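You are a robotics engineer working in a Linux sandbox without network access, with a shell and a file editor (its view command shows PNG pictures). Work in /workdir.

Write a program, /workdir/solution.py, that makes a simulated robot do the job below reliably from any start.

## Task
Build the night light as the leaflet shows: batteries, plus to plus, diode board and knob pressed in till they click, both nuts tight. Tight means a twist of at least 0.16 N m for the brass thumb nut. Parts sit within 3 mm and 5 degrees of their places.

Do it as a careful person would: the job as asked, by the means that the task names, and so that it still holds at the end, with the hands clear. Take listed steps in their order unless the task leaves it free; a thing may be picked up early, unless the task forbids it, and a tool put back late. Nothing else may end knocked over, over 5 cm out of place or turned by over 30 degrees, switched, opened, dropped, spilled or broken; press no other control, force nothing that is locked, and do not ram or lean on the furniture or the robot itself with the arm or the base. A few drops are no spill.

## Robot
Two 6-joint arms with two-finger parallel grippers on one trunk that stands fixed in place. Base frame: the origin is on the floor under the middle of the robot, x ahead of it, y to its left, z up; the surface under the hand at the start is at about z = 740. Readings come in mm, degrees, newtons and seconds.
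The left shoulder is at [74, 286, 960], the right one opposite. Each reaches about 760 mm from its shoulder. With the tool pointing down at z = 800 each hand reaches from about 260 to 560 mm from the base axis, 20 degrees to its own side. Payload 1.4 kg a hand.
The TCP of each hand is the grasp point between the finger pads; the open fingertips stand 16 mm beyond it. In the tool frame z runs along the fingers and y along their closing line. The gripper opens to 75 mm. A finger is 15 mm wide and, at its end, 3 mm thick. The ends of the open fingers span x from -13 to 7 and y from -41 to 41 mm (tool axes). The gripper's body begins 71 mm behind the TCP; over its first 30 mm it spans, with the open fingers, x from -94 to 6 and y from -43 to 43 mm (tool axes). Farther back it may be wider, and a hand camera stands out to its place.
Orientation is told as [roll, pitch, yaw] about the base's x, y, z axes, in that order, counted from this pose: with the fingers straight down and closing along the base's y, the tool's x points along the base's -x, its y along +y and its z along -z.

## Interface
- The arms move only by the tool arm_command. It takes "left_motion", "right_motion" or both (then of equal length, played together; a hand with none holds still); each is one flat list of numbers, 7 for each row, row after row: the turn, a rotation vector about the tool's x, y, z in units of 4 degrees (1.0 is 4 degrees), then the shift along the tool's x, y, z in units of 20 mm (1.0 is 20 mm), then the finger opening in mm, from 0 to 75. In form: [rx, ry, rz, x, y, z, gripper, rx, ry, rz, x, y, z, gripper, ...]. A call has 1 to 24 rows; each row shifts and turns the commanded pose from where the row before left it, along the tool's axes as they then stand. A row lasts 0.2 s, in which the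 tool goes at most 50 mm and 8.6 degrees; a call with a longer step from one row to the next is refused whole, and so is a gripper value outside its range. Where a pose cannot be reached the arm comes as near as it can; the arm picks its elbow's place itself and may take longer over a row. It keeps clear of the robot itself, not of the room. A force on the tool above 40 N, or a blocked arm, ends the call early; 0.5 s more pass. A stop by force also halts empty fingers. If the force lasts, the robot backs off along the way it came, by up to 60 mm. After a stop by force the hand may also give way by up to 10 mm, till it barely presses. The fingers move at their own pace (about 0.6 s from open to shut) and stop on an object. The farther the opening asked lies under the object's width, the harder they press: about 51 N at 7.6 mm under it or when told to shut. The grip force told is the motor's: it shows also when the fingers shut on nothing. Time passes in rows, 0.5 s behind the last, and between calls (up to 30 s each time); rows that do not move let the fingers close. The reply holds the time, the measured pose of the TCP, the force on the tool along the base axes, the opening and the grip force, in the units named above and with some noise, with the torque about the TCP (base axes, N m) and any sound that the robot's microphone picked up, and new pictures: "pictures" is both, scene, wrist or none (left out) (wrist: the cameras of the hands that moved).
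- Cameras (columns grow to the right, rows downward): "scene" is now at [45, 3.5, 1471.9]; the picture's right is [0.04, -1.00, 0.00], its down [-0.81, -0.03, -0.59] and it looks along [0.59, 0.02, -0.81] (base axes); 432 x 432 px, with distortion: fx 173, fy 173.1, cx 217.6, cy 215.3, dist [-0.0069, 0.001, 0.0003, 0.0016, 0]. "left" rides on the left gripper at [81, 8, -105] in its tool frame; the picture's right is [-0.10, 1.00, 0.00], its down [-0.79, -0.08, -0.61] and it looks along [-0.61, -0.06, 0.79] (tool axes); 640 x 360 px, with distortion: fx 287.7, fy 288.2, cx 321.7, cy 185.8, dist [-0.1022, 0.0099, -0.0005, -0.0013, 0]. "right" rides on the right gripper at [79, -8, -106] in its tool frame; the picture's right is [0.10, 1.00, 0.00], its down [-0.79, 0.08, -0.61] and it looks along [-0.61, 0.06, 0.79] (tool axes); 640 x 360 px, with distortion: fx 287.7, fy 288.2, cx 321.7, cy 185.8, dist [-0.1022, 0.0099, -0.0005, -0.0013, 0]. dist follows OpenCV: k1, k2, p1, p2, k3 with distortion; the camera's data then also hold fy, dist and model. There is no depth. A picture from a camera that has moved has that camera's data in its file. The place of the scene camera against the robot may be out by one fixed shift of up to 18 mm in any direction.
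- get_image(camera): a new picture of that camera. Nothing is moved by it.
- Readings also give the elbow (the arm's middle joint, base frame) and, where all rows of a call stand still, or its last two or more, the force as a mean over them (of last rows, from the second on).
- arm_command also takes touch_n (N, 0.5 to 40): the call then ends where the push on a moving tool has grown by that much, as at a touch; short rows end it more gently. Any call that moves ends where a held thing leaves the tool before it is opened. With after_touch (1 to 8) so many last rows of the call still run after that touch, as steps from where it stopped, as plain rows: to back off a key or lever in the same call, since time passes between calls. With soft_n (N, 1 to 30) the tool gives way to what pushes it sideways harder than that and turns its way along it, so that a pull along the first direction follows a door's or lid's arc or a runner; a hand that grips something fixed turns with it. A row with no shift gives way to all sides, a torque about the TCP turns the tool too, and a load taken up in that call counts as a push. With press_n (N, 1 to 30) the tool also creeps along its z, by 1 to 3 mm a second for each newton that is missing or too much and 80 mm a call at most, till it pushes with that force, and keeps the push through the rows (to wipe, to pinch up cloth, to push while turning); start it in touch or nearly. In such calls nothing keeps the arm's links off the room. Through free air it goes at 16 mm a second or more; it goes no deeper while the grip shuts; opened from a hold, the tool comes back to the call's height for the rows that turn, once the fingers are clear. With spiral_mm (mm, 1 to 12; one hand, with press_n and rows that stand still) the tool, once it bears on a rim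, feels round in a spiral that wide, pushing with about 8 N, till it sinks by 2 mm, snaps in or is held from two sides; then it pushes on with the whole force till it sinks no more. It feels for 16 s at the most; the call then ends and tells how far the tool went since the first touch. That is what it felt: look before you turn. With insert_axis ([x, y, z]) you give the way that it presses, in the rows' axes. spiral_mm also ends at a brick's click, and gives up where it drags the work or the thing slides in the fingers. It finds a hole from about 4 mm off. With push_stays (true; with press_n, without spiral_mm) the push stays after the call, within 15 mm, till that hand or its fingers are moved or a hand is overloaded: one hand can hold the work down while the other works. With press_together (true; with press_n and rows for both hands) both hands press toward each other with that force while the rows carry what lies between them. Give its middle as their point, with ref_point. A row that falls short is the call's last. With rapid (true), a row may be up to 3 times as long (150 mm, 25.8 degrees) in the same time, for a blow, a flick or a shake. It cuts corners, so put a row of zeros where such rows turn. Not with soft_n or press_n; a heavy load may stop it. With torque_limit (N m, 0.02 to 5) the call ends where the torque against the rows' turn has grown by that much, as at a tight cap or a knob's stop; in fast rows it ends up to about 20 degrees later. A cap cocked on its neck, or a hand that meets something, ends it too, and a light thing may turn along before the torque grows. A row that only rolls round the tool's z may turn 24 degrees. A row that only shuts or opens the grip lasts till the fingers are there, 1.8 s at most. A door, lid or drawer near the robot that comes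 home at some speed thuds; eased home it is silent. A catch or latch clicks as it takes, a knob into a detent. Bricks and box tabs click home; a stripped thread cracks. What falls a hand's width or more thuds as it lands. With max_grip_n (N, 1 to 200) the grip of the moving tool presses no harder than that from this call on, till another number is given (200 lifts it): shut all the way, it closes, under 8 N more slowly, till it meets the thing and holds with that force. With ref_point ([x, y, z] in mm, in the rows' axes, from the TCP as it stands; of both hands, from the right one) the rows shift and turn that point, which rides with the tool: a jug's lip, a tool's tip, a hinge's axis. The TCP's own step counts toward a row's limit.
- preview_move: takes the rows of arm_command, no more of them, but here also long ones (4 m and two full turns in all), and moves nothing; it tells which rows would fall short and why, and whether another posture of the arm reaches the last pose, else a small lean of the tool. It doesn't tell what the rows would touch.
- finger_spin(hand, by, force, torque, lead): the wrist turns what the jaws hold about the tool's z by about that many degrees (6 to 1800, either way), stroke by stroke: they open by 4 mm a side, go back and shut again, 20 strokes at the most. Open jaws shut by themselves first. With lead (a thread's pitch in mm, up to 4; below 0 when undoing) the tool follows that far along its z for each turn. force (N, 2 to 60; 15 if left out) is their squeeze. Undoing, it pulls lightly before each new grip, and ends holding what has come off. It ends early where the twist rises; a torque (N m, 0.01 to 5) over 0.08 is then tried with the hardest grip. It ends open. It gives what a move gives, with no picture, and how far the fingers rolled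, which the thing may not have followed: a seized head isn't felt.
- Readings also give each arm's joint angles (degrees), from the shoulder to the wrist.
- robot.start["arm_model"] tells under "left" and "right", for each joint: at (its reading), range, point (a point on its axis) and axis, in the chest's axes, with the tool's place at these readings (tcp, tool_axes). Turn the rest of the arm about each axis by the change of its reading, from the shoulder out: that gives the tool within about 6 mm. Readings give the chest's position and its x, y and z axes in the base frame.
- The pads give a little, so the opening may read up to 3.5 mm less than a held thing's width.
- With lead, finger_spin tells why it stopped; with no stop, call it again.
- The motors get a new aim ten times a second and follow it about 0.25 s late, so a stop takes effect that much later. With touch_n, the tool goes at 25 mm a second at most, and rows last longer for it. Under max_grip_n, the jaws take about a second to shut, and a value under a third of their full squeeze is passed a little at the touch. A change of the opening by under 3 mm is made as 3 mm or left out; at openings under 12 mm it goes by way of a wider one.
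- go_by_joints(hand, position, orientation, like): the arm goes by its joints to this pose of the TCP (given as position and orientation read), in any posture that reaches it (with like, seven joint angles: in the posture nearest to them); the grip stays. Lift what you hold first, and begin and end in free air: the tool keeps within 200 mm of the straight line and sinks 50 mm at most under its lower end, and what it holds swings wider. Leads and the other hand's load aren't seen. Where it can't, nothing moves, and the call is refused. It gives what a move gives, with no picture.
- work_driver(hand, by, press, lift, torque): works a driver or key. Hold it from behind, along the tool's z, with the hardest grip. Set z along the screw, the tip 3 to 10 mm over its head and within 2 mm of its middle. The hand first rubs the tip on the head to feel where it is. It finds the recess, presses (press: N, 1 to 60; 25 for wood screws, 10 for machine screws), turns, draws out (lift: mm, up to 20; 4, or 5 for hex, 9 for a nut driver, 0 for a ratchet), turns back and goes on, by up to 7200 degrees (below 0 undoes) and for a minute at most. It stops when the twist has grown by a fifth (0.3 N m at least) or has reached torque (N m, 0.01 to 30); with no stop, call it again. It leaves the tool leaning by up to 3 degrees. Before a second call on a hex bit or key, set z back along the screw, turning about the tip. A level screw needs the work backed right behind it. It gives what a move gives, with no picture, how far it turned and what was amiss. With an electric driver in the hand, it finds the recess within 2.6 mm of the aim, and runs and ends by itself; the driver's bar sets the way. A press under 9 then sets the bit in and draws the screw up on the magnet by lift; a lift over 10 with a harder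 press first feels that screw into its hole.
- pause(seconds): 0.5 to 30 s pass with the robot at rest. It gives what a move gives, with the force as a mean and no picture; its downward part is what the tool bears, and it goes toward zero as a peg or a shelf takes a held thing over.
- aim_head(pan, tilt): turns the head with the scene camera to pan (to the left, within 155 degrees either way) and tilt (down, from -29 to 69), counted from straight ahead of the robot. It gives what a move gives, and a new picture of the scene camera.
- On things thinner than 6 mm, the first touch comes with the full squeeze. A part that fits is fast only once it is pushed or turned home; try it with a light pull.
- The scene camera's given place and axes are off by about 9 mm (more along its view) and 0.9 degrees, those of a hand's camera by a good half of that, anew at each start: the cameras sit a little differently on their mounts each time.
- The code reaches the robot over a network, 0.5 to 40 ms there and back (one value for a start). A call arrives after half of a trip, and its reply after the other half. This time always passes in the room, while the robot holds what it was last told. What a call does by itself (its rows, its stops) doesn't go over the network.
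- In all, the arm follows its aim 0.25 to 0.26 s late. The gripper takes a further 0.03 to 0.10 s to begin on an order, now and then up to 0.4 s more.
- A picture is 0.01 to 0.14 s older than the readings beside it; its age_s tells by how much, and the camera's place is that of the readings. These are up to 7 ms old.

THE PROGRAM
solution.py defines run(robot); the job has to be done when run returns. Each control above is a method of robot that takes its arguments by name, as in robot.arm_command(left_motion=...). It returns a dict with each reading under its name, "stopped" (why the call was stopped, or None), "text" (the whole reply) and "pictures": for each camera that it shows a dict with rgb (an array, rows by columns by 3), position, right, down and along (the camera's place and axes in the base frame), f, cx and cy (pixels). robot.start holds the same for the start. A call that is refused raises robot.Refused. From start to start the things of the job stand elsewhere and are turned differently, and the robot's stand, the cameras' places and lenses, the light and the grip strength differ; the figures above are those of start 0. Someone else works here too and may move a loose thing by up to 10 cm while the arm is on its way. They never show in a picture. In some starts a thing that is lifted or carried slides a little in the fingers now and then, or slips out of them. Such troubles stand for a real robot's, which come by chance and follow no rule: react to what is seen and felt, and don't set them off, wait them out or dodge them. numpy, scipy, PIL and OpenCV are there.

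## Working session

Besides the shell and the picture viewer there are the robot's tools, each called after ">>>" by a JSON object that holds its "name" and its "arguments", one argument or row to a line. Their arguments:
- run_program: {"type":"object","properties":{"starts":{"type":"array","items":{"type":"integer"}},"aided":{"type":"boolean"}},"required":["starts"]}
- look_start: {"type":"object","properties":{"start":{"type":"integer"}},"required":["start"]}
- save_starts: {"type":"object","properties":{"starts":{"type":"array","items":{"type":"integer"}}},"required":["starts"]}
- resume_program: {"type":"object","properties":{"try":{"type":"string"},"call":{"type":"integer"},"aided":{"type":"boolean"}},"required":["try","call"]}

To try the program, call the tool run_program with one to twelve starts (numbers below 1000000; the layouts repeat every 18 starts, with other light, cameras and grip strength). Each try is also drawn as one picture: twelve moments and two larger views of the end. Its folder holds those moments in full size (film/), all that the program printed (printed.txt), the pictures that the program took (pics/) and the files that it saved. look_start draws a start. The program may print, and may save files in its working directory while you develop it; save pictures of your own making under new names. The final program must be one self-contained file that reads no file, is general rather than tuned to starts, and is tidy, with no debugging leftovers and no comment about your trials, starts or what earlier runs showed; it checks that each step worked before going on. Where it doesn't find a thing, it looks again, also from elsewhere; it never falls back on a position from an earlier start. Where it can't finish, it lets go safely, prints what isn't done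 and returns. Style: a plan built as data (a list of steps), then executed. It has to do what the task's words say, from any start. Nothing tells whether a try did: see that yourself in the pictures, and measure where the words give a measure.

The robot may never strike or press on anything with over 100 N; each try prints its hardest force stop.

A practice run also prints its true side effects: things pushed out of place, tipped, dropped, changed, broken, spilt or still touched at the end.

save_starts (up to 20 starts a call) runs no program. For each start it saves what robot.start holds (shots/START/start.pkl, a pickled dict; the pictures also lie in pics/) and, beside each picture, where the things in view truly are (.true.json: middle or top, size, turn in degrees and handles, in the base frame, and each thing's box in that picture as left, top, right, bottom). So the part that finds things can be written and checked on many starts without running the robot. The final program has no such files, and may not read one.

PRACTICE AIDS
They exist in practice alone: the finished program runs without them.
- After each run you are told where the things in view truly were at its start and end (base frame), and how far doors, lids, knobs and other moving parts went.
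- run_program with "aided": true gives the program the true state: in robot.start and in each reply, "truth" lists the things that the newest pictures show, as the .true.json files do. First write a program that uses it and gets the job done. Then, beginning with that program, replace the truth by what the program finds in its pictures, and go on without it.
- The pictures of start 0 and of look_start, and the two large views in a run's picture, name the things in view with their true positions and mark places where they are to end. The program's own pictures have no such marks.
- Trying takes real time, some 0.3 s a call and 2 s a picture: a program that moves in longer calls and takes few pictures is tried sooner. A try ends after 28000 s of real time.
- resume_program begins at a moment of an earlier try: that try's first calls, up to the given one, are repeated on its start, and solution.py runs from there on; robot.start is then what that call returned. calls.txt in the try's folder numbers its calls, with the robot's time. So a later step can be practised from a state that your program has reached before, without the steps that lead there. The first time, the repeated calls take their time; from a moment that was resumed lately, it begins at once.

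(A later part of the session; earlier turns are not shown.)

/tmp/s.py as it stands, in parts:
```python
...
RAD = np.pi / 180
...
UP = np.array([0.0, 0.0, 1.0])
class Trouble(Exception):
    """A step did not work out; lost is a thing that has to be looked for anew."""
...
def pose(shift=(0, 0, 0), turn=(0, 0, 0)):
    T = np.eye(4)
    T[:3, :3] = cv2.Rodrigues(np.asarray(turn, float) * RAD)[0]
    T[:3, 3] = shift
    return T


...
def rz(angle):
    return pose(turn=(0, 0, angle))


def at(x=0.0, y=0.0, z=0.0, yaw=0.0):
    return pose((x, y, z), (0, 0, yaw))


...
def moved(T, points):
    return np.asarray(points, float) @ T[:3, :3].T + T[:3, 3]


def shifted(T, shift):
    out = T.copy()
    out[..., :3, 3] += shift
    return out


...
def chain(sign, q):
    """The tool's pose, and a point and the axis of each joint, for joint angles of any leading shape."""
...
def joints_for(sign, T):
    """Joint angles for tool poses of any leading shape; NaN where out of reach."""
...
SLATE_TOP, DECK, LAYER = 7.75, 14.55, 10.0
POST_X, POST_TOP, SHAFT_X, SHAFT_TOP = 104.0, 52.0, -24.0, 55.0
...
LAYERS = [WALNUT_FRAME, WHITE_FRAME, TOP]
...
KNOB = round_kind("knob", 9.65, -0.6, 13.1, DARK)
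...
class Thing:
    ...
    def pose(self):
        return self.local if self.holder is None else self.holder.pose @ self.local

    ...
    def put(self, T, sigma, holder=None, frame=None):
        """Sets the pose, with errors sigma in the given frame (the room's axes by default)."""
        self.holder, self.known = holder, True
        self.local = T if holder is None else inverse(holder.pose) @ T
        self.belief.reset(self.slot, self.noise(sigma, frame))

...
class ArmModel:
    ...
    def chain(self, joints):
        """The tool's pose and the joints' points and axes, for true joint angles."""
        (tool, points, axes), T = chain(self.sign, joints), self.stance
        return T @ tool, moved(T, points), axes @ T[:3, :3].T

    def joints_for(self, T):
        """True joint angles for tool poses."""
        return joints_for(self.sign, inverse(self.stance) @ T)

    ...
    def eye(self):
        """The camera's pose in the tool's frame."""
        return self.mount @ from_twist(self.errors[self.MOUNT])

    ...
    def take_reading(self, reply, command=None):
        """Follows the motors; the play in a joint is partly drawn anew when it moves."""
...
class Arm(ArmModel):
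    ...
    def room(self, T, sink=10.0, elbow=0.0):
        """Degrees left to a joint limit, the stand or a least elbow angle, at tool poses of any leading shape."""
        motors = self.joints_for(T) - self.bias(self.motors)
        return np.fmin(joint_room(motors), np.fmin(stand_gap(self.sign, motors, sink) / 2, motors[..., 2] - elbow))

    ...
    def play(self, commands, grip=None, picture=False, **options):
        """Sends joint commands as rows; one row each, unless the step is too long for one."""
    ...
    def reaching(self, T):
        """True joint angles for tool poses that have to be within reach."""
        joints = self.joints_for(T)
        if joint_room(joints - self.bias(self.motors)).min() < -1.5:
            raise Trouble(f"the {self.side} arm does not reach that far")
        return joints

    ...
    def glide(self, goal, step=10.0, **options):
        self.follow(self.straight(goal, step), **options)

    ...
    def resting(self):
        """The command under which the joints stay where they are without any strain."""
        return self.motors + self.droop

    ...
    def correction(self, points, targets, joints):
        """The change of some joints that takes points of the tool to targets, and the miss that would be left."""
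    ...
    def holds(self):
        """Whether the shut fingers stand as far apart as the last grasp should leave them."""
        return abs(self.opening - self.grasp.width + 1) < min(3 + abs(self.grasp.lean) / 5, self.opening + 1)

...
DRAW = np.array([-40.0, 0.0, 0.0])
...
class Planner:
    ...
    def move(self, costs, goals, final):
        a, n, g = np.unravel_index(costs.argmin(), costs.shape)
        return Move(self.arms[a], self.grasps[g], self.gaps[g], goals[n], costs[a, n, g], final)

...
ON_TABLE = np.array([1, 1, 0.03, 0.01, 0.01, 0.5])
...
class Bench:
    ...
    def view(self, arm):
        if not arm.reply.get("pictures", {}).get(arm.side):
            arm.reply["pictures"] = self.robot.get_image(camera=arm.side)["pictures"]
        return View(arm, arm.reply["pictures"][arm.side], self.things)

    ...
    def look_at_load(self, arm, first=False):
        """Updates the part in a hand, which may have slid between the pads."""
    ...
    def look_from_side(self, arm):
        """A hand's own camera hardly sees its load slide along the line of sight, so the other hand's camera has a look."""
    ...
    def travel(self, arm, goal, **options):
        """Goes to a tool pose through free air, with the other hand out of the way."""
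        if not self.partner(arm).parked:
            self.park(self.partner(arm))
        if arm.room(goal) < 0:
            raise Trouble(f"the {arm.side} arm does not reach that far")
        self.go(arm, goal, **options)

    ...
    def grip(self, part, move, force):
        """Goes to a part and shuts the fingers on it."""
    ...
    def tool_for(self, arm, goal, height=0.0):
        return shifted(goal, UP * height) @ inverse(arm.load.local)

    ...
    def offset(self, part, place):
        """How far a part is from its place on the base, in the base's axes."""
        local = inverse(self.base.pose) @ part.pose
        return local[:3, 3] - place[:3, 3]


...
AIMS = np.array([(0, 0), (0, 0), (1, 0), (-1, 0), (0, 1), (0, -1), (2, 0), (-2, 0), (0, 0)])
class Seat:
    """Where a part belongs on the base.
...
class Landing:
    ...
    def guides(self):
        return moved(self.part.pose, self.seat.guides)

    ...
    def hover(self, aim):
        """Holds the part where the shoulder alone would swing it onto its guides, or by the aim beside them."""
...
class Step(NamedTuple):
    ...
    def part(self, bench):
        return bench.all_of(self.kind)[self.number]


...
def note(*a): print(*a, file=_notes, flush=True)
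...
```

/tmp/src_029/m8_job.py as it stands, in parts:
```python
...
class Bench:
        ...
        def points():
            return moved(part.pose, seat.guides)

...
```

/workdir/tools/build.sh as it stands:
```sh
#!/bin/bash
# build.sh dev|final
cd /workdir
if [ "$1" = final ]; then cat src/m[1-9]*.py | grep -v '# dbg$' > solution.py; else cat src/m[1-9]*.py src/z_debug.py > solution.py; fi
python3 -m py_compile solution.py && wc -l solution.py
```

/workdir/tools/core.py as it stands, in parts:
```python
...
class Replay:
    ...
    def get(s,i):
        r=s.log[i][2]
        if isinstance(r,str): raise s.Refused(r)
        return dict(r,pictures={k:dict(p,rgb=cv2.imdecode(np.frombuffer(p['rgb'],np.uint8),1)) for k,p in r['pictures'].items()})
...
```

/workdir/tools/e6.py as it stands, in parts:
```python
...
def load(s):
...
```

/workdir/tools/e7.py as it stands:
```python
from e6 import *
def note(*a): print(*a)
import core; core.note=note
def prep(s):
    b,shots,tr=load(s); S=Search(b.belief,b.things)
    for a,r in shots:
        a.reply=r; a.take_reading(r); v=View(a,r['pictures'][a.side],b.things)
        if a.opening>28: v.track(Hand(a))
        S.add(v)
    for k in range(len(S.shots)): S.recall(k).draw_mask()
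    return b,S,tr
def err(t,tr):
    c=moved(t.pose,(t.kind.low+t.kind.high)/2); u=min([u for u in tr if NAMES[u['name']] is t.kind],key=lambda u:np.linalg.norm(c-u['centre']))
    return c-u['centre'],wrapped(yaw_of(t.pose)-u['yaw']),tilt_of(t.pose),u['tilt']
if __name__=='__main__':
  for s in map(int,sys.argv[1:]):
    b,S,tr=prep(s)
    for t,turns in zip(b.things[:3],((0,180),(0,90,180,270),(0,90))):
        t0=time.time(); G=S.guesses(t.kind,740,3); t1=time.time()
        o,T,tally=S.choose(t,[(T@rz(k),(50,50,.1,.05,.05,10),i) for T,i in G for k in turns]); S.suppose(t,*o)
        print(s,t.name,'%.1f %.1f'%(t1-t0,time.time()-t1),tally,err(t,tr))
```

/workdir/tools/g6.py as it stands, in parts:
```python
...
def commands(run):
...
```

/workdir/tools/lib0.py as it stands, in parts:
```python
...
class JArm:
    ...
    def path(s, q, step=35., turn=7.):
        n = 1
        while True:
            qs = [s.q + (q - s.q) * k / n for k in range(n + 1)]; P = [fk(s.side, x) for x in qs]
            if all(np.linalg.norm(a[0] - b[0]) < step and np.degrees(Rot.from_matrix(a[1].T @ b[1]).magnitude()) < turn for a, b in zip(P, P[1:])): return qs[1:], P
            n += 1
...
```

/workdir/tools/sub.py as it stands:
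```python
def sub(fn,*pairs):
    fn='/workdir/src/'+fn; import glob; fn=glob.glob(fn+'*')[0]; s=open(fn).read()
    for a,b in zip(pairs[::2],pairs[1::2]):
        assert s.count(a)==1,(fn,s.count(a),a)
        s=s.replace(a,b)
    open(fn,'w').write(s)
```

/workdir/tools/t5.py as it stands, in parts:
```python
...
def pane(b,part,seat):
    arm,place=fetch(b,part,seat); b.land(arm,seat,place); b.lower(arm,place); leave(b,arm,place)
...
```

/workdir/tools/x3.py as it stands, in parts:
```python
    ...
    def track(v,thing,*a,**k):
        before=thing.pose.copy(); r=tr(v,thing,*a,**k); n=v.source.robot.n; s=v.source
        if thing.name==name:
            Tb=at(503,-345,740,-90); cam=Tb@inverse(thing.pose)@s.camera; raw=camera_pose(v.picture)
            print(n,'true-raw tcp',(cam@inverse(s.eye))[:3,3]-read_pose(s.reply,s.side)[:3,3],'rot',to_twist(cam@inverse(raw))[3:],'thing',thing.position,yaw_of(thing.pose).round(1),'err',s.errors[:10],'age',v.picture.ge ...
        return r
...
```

```bash
cd /workdir; cat > /tmp/p1.py <<'E'
import sys; sys.path.insert(0,'tools')
from sub import sub
sub('m5', '''            self.take_reading(self.reply)

    def motors_for''', '''            self.take_reading(self.reply)
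            if self.reply["stopped"]:
                self.command = self.motors.copy()

    def motors_for''',
'''        self.play([*commands, commands[-1]], **options)
''', '''        # With a nearly straight elbow the arm takes longer to come to rest.
        rests = 5 if min(self.motors[2], *targets[-3:, 2]) < 45 else 1
        self.play([*commands, *[commands[-1]] * rests], **options)
''')
sub('m6', '''    return np.where(room > 3, 0.3 * np.maximum(14 - room, 0), np.inf)
''', '''    stretch = (0.35 if seating else 0.15) * np.maximum(SURE_ELBOW - arm.joints_for(low)[..., 2], 0)
    return np.where(room > 3, 0.3 * np.maximum(14 - room, 0) + stretch, np.inf)
''',
'''DRAW = np.array([-40.0, 0.0, 0.0])
STEADY_ELBOW = 33.0
''', '''DRAW = np.array([-38.0, 0.0, 0.0])
# Elbow angles under which the arm seats nothing, and under which its small steps become jerky.
STEADY_ELBOW, SURE_ELBOW = 33.0, 56.0
''')
sub('m8', '''        for count in range(tries + 1):
            change, miss = arm.correction(points(), targets(), joints)
            if miss < tolerance or count == tries:
''', '''        least = np.inf
        for count in range(tries + 1):
            change, miss = arm.correction(points(), targets(), joints)
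            least = min(least, miss)
            if miss < tolerance or miss > least + 1.5 or count == tries:
''',
'''        self.drawn = np.zeros(3)
''', '',
'''        arm = move.arm
        self.grip(pane, move, 20)
        start, wanted = arm.pose, DRAW - self.drawn
        arm.glide(shifted(start, wanted), step=4, learn=False)
        lag = wanted - (arm.pose - start)[:3, 3]
        arm.glide(shifted(start, wanted + lag * (0.8, 0, 0)), step=4, learn=False)
        drawn = (arm.pose - start)[:3, 3] * (1, 0, 0)
        self.drawn += drawn
        self.board.put(shifted(self.board.pose, drawn), ON_TABLE * 3)
''', '''        arm, home = move.arm, self.homes.setdefault(self.board, self.board.pose)
        wanted = (home[:3, 3] + DRAW - self.board.position) * (1, 0, 0)
        if wanted[0] > -1:
            raise Trouble(f"the {pane.name} stands too far away", self.board)
        self.grip(pane, move, 20)
        goal = shifted(arm.pose, wanted + (-3, 0, 0))
        arm.glide(goal, step=4, learn=False)
        arm.play(np.linspace(arm.command, arm.command + arm.reaching(goal) - arm.joints, 5))
        self.board.put(shifted(self.board.pose, wanted), ON_TABLE * 3)
''',
'''        part = arm.load
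        self.travel(arm, self.tool_for(arm, goal, 22), picture=True)
        self.look_at_load(arm)
        arm.glide(self.tool_for(arm, goal, 6), step=6)
        arm.glide(self.tool_for(arm, goal, -4), step=4, learn=False)
''', '''        part = arm.load

        def above(height):
            levelled = self.tool_for(arm, goal, height)
            return levelled if arm.room(levelled) > 0 else shifted(goal, UP * height) @ arm.grasp.square
        self.travel(arm, above(22), picture=True)
        with contextlib.suppress(Trouble):
            self.look_at_load(arm)
        if not arm.holds():
            raise Trouble(f"the {part.name} has left the hand")
        arm.glide(above(6), step=6)
        arm.glide(above(-4), step=4, learn=False)
''',
'''            seen = view.track(part, (8, 8, 2, 3, 3, 5))
''', '''            seen = view.track(part, (8, 8, 2, 3, 3, 5), least=0.45 if part.kind is KNOB else 0.55)
''')
sub('m9', '''    the catch, no more than play aside. After a miss the aim is shifted by strides along and across the base.
    """

    def __init__(self, place, turns, drop, guides, catch=3.0, play=4.0, strides=(0.8, 0.7), cant=0.0):
        self.places, self.guides = np.array([place @ rz(turn) for turn in turns]), np.array(guides, float)
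        self.drop, self.catch, self.play, self.aims = drop, catch, play, AIMS * strides
''', '''    the catch, no more than play aside. It has to be in line when it has sunk by snug. After a miss
    the aim is shifted by strides along and across the base.
    """

    def __init__(self, place, turns, drop, guides, catch=3.0, play=4.0, strides=(0.8, 0.7), cant=0.0, snug=0.0):
        self.places, self.guides = np.array([place @ rz(turn) for turn in turns]), np.array(guides, float)
        self.drop, self.catch, self.play, self.aims, self.snug = drop, catch, play, AIMS * strides, snug
''',
'''    def look(self):
        """Looks again''', '''    def targets(self, aim=(0, 0)):
        return moved(self.bench.base.pose @ at(*aim, -self.seat.snug) @ self.place @ self.entry, self.seat.guides)

    def look(self):
        """Looks again''',
'''        arm.heard, failures = "", 0
        for count, aim in enumerate(self.seat.aims):
            if count % 3 == 1 and self.part.kind not in LAYERS:
                with contextlib.suppress(Trouble):
                    bench.look_from_side(arm)
            self.hover(aim)
            self.sink()
''', '''        arm.heard, failures, drifts = "", 0, [np.zeros(2)]
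        for count, aim in enumerate(self.seat.aims):
            if count % 3 == 1 and self.part.kind not in LAYERS:
                with contextlib.suppress(Trouble):
                    bench.look_from_side(arm)
            aim = aim - np.sum(drifts, 0) / max(count, 1)
            self.hover(aim)
            self.sink()
            drifts.append(np.clip(((self.guides() - self.targets(aim)).mean(0) @ bench.base.pose[:3, :3])[:2], -1, 1))
''',
'''        bench, arm, joints = self.bench, self.arm, (1, 3, 4, 5)

        def targets():
            return moved(bench.base.pose @ at(*aim) @ self.place @ self.entry, self.seat.guides)
        for count in range(4):
            for _ in range(3):
                if 2.5 < self.gap < 8 and arm.correction(self.guides(), targets(), joints)[1] < 3.5:
                    break
                touching = arm.reaching(bench.tool_for(arm, self.goal @ self.entry))
                arm.glide(arm.chain(touching - (0, 5 / self.lever, 0, 0, 0, 0))[0], step=5)
''', '''        bench, arm, joints, snug = self.bench, self.arm, (1, 3, 4, 5), self.seat.snug
        targets = functools.partial(self.targets, aim)
        for count in range(4):
            for _ in range(3):
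                level = np.ptp((self.guides() - targets())[:, 2]) < 4
                if level and 2.5 < self.gap < 8 and arm.correction(self.guides(), targets(), joints)[1] < 3.5:
                    break
                touching = arm.reaching(bench.tool_for(arm, self.goal @ self.entry, -snug))
                arm.glide(arm.chain(touching - (0, (5 + snug) / self.lever, 0, 0, 0, 0))[0], step=5)
''',
'''        arm = self.arm
        sink = np.array([0, arm.friction[1] + (self.gap + max(self.seat.catch, 1) + 3) / self.lever, 0, 0, 0, 0])
        arm.play([arm.resting() + sink * share for share in (0.6, 0.75, 0.9, 1, 1)])
        note("    sunk", self.bench.offset(self.part, self.place), self.gap, arm.reply[arm.side + "_ft_force"])  # dbg
        for count in range(3):
            if self.gap < -self.seat.catch - 0.5 or count and self.gap > -2.5:
                break
''', '''        arm, catch = self.arm, self.seat.catch
        lead = arm.friction[1] + (self.gap + max(catch, 1) + 3) / self.lever
        arm.play([arm.resting() + SHOULDER * lead * share for share in (0.6, 0.75, 0.9, 1, 1)])
        for _ in range(4):
            note("    sunk", self.bench.offset(self.part, self.place), self.gap, arm.reply[arm.side + "_ft_force"])  # dbg
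            if self.gap < -max(catch + 0.5, 0) or arm.force[2] > 2.2:
                break
            arm.play([arm.command + SHOULDER * 0.35] * 2)
        for count in range(3):
            if self.gap < -catch - 0.5 or count and self.gap > -min(2.5, catch / 2):
                break
''',
'''arm.friction * (0, 1, 0, 0, 0, 0)
        ways''', '''arm.friction * SHOULDER
        ways''',
'''np.clip(push / 1.5, -1, 1) * (0, 1, 0, 0, 0, 0)''', '''np.clip(push / 1.5, -1, 1) * SHOULDER''',
'''- arm.friction * (0, 1, 0, 0, 0, 0)] * 3)''', '''- arm.friction * SHOULDER] * 3)''',
'''touching - (0, (5 + snug) / self.lever, 0, 0, 0, 0))''', '''touching - SHOULDER * (5 + snug) / self.lever)''',
'''np.linalg.norm(arm.reply[arm.side + "_ft_force"]) > 34''', '''np.linalg.norm(arm.force) > 34''',
'''[(-35, 0, 0), (35, 0, 0)], 2))''', '''[(-35, 0, 0), (35, 0, 0)], 1.5))''',
'''    return Seat(at(z=DECK + count * LAYER), turns, top - DECK - count * LAYER, [(-POST_X, 0, 0), (POST_X, 0, 0)], top - POST_TOP + 3)
''', '''    level, above_posts = DECK + count * LAYER, top - POST_TOP
    return Seat(at(z=level), turns, top - level, [(-POST_X, 0, 0), (POST_X, 0, 0)], above_posts + 3, snug=above_posts)
''')
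sub('m5', '''    def anchor(self):''', '''    @property
    def force(self):
        return np.array(self.reply[self.side + "_ft_force"])

    def anchor(self):''', '''self.joints - (0, 3, 0, 0, 0, 0)''', '''self.joints - 3 * SHOULDER''')
sub('m6', '''joints - (0, angle, 0, 0, 0, 0))''', '''joints - angle * SHOULDER)''')
sub('m1', '''STIFFNESS = np.array([80.0, 80, 80, 10, 10, 10]) * RAD
''', '''STIFFNESS = np.array([80.0, 80, 80, 10, 10, 10]) * RAD
SHOULDER = np.eye(6)[1]
''')
sub('z_', " drawn=b.drawn,", "", " b.drawn = S.get('drawn', b.drawn);", "")
E
python3 /tmp/p1.py; cat tools/sub.py; tools/build.sh dev; (python3 tools/dry.py 0 2 4 6 7 8 10 12 13 > /tmp/d1.txt 2>&1 &) ; python3 tools/dry.py 1 3 5 9 11 14 15 16 17 > /tmp/d2.txt 2>&1 & sleep 5; echo
```

```text
def sub(fn,*pairs):
    fn='/workdir/src/'+fn; import glob; fn=glob.glob(fn+'*')[0]; s=open(fn).read()
    for a,b in zip(pairs[::2],pairs[1::2]):
        assert s.count(a)==1,(fn,s.count(a),a)
        s=s.replace(a,b)
    open(fn,'w').write(s)
2610 solution.py
```

```bash
cd /workdir; grep -h -o "^.*left the tool" /dev/null; for d in runs/03[0-5]_*; do awk -v d=${d#runs/} '/^==/{s=$2" "$3} /left the tool|has left the hand/{print d, s, $2, $3}' $d/notes.txt 2>/dev/null; done; cat > tools/x6.py <<'E'
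# where were the parts when they slipped out, and how did they land
from core import *
import re
for d in sorted(glob.glob('/workdir/runs/03[0-5]_*')):
    try: N=open(d+'/notes.txt').read()
    except: continue
    calls=[int(c) for c in re.findall(r'TROUBLE call (\d+): .*(?:left the tool|has left the hand)',N)]
    if not calls: continue
    L=pickle.load(open(d+'/log.pkl','rb'))
    for c in calls:
        n,kw,r=L[c]; side='left' if 'left_motion' in kw else 'right'; p=L[c-1][2]
        print(d[-11:],c,'rows',len(kw.get(side+'_motion',[]))//7,(r['stopped'] or '')[:22],'from',p[side+'_position'],'to',r[side+'_position'],'opening',p[side+'_opening'])
E
python3 tools/x6.py
```

```text
030_start32 top plate call 707:
030_start32 green pane call 1229:
032_start31 first nut call 257:
032_start43 first battery, call 49:
032_start43 second battery, call 98:
032_start43 top plate call 309:
032_start48 diode board call 126:
032_start48 diode board call 145:
034_start19 diode board call 130:
034_start19 diode board call 151:
034_start19 top plate call 276:
034_start19 second nut call 438:
034_start19 second nut call 638:
034_start29 first nut call 273:
034_start38 diode board call 198:
034_start40 first battery, call 47:
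034_start43 second nut call 780:
034_start43 second nut call 803:
034_start43 second nut call 1061:
034_start48 diode board call 144:
035_start59 diode board call 135:
030_start32 707 rows 24 stopped in row 4 (left from [398.9, 444.4, 796.9] to [408.6, 409.9, 829.7] opening 57.2
030_start32 1229 rows 8 stopped in row 7 (righ from [381.9, -352.4, 911.9] to [285.4, -410.3, 947.7] opening 2.9
032_start31 257 rows 5 stopped in row 5 (righ from [476.3, -440.8, 765.2] to [479.6, -438.4, 792.5] opening 22.4
032_start43 49 rows 18 stopped in row 12 (lef from [470.4, 155.5, 783.0] to [444.7, 145.8, 808.5] opening 57.7
032_start43 98 rows 15 stopped in row 11 (lef from [385.9, -26.0, 791.5] to [500.5, 169.1, 836.4] opening 13.1
032_start43 309 rows 5  from [510.1, 399.9, 775.0] to [507.8, 399.1, 797.8] opening 57.3
032_start48 126 rows 24 stopped in row 19 (rig from [305.4, -338.9, 791.6] to [405.2, -141.4, 870.2] opening 41.3
032_start48 145 rows 23 stopped in row 22 (rig from [372.3, -174.1, 800.1] to [365.4, 64.5, 812.1] opening 41.3
034_start19 130 rows 24 stopped in row 14 (rig from [381.8, 126.1, 799.5] to [365.0, 119.2, 875.6] opening 57.5
034_start19 151 rows 5  from [368.1, 113.4, 767.2] to [367.3, 113.2, 794.2] opening 57.7
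034_start19 276 rows 5 stopped in row 5 (left from [468.3, 335.9, 770.2] to [467.9, 336.3, 796.1] opening 57.5
034_start19 438 rows 9 stopped in row 1 (righ from [442.9, -237.3, 792.2] to [442.4, -237.4, 792.4] opening 23.2
034_start19 638 rows 9 stopped in row 6 (left from [349.9, 184.1, 832.0] to [352.7, 186.0, 872.5] opening 22.3
034_start29 273 rows 5 stopped in row 5 (righ from [337.4, -397.2, 758.3] to [342.0, -399.3, 787.6] opening 22.4
034_start38 198 rows 23 stopped in row 5 (righ from [258.2, -302.0, 795.7] to [275.4, -262.1, 824.2] opening 41.6
034_start40 47 rows 5 stopped in row 5 (left from [411.9, 144.7, 768.3] to [416.8, 143.1, 811.4] opening 57.8
034_start43 780 rows 20 stopped in row 12 (lef from [485.8, 270.4, 822.2] to [505.2, 275.5, 849.0] opening 22.3
034_start43 803 rows 24 stopped in row 13 (lef from [500.3, 264.6, 817.5] to [483.8, 259.5, 855.7] opening 22.3
034_start43 1061 rows 20 stopped in row 6 (left from [452.0, 283.9, 824.8] to [452.9, 285.3, 841.3] opening 22.3
034_start48 144 rows 5 stopped in row 5 (righ from [305.0, -334.3, 763.6] to [308.3, -338.5, 792.7] opening 41.3
035_start59 135 rows 10 stopped in row 4 (righ from [356.6, 21.2, 873.4] to [320.4, 75.5, 880.4] opening 41.2
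```

```bash
sleep 540; cat /tmp/d1.txt /tmp/d2.txt | cut -c1-420
```

```text
0  | BASE(347,25,90) l0 | bat r3 | BASE(422,0,120) r0 | bat r3 | dio r1 | wal l1 | whi l17> l1 | top l3 | nut r14> l0/220 | nut r0/220 | kno r0 | ora r0(t0 l0) | gre r5>(t0 l-9) r2(t10 l0) | blu r8(t0 l0) 69s
2  | BASE(348,50,-60) l0 | bat r12> r3 | bat l11> r3 | dio r7 | wal l20> l2 | whi l1 | top l4 | nut r1/220 | nut r8> l0/220 | kno l20> l0 | ora r0(t0 l0) | gre r0(t0 l0) | blu r1(t0 l0) 47s
4  | BASE(401,75,-120) l0 | bat r10 | bat l3 | dio r1 | wal l1 | whi l16> l1 | top l2 | nut r1/210 | nut r8> l0/220 | kno r2 | ora r1(t10 l0) | gre r2(t10 l0) | blu r7(t20 l0) 33s
6  | BASE(363,0,90) l1 | bat r3 | bat r4 | dio r0 | wal l1 | whi l5 | top l2 | nut r13> l0/220 | nut r13> r0/220 | kno r3 | ora r1(t10 l0) | gre r5>(t0 l-9) r4(t10 l0) | blu r8(t0 l0) 52s
7  | BASE(364,150,-90) l2 | bat l3 | bat l7 | dio r2 | wal l1 | whi l20> l1 | top l6 | nut r0/220 | nut l4/220 | kno l1 | ora r2(t20 l0) | gre r6>(t0 l9) r5(t20 l0) | blu r12(t40 l0) 30s
8  | bat l3 | BASE(348,50,-60) r2 | bat r12> r3 | dio r1 | wal l4 | whi l1 | top l2 | nut r15> r0/220 | nut r8> l0/220 | kno r0 | ora r0(t0 l0) | gre r0(t0 l0) | blu r1(t0 l0) 44s
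10  | bat r14> r3 | bat r3 | BASE(364,0,-90) l2 | dio r1 | wal l1 | whi l16> l1 | top l2 | nut r0/220 | nut r8> l0/220 | kno r0 | ora r0(t0 l0) | gre r5>(t0 l-9) r2(t0 l0) | blu r9(t20 l0) 22s
12  | BASE(388,100,-120) l0 | bat l4 | bat l3 | dio r1 | wal l1 | whi l1 | top l2 | nut r3/220 | nut r10> l0/220 | kno l1 | ora r1(t10 l0) | gre r2(t10 l0) | blu r2(t10 l0) 122s
13  | BASE(428,-50,120) r0 | bat r3 | bat r3 | dio r0 | wal l1 | whi l15> l1 | top l3 | nut r26> r0/220 | nut r0/220 | kno r2 | ora r0(t0 l0) | gre r6>(t0 l-9) r2(t10 l0) | blu r5(t0 l0) 53s
1  | BASE(299,100,90) l0 | bat r3 | bat l6 | dio r1 | wal l1 | whi l2 | top l2 | nut r10> l0/220 | nut r0/220 | BASE(374,100,-60) r2 | kno l1 | ora r1(t10 l0) | gre r1(t10 l0) | blu r4(t30 l0) 48s
3  | BASE(372,0,90) l2 | bat r3 | bat r6 | dio r0 | wal l1 | whi l11 | top l2 | nut r8> l1/220 | nut r0/220 | kno r0 | ora r1(t10 l0) | gre r5>(t0 l-9) r4(t10 l0) | blu r9(t0 l0) 43s
5  | BASE(292,150,-90) l0 | bat l4 | bat l3 | dio r5 | wal l1 | whi l2 | top l2 | nut r2/180 | nut r10> l0/220 | kno l0 | ora r1(t10 l0) | gre r2(t10 l0) | blu r3(t10 l0) 36s
9  | BASE(397,25,-60) l0 | bat r4 | bat r8 | dio r0 | wal l1 | whi l17> l1 | top l2 | nut r0/220 | nut r11> l0/220 | kno r0 | ora r0(t0 l0) | gre r1(t0 l0) | blu r4(t10 l0) 34s
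11  | BASE(407,0,120) l2 | bat r3 | bat r3 | dio r0 | wal l1 | whi l4 | top l2 | nut r8> l0/220 | nut r0/220 | kno r0 | ora r0(t0 l0) | gre r5>(t0 l-9) r2(t0 l0) | blu r7(t0 l0) 30s
14  | BASE(395,150,-120) l0 | bat l6 | bat l13> l3 | dio l4 | wal l1 | whi l1 | top l2 | nut r0/220 | nut r9> l0/220 | kno l2 | ora l2(t20 l0) | gre r3(t20 l0) | blu r5(t20 l0) 32s
15  | BASE(399,0,-60) r0 | bat r14> r3 | bat r3 | dio r0 | wal l1 | whi l18> l1 | top l2 | nut r0/220 | nut r12> l0/220 | kno r0 | ora r0(t0 l0) | gre r0(t0 l0) | blu r3(t10 l0) 41s
16  | BASE(370,50,-90) l1 | bat r3 | bat r3 | dio r0 | wal l3 | whi l23> l1 | top l2 | nut r0/220 | nut r8> l0/220 | kno r0 | ora r0(t0 l0) | gre r5>(t0 l-9) r3(t0 l0) | blu r10(t20 l0) 25s
17  | BASE(365,-25,120) l0 | bat r14 | bat r11> r3 | dio r0 | wal l1 | whi l1 | top l2 | nut r3/210 | nut r1/220 | kno r0 | ora r0(t0 l0) | gre r0(t0 l0) | blu r0(t0 l0) 35s
```

```bash
cd /workdir; cp -r src src_037
```

```text
(no output)
```

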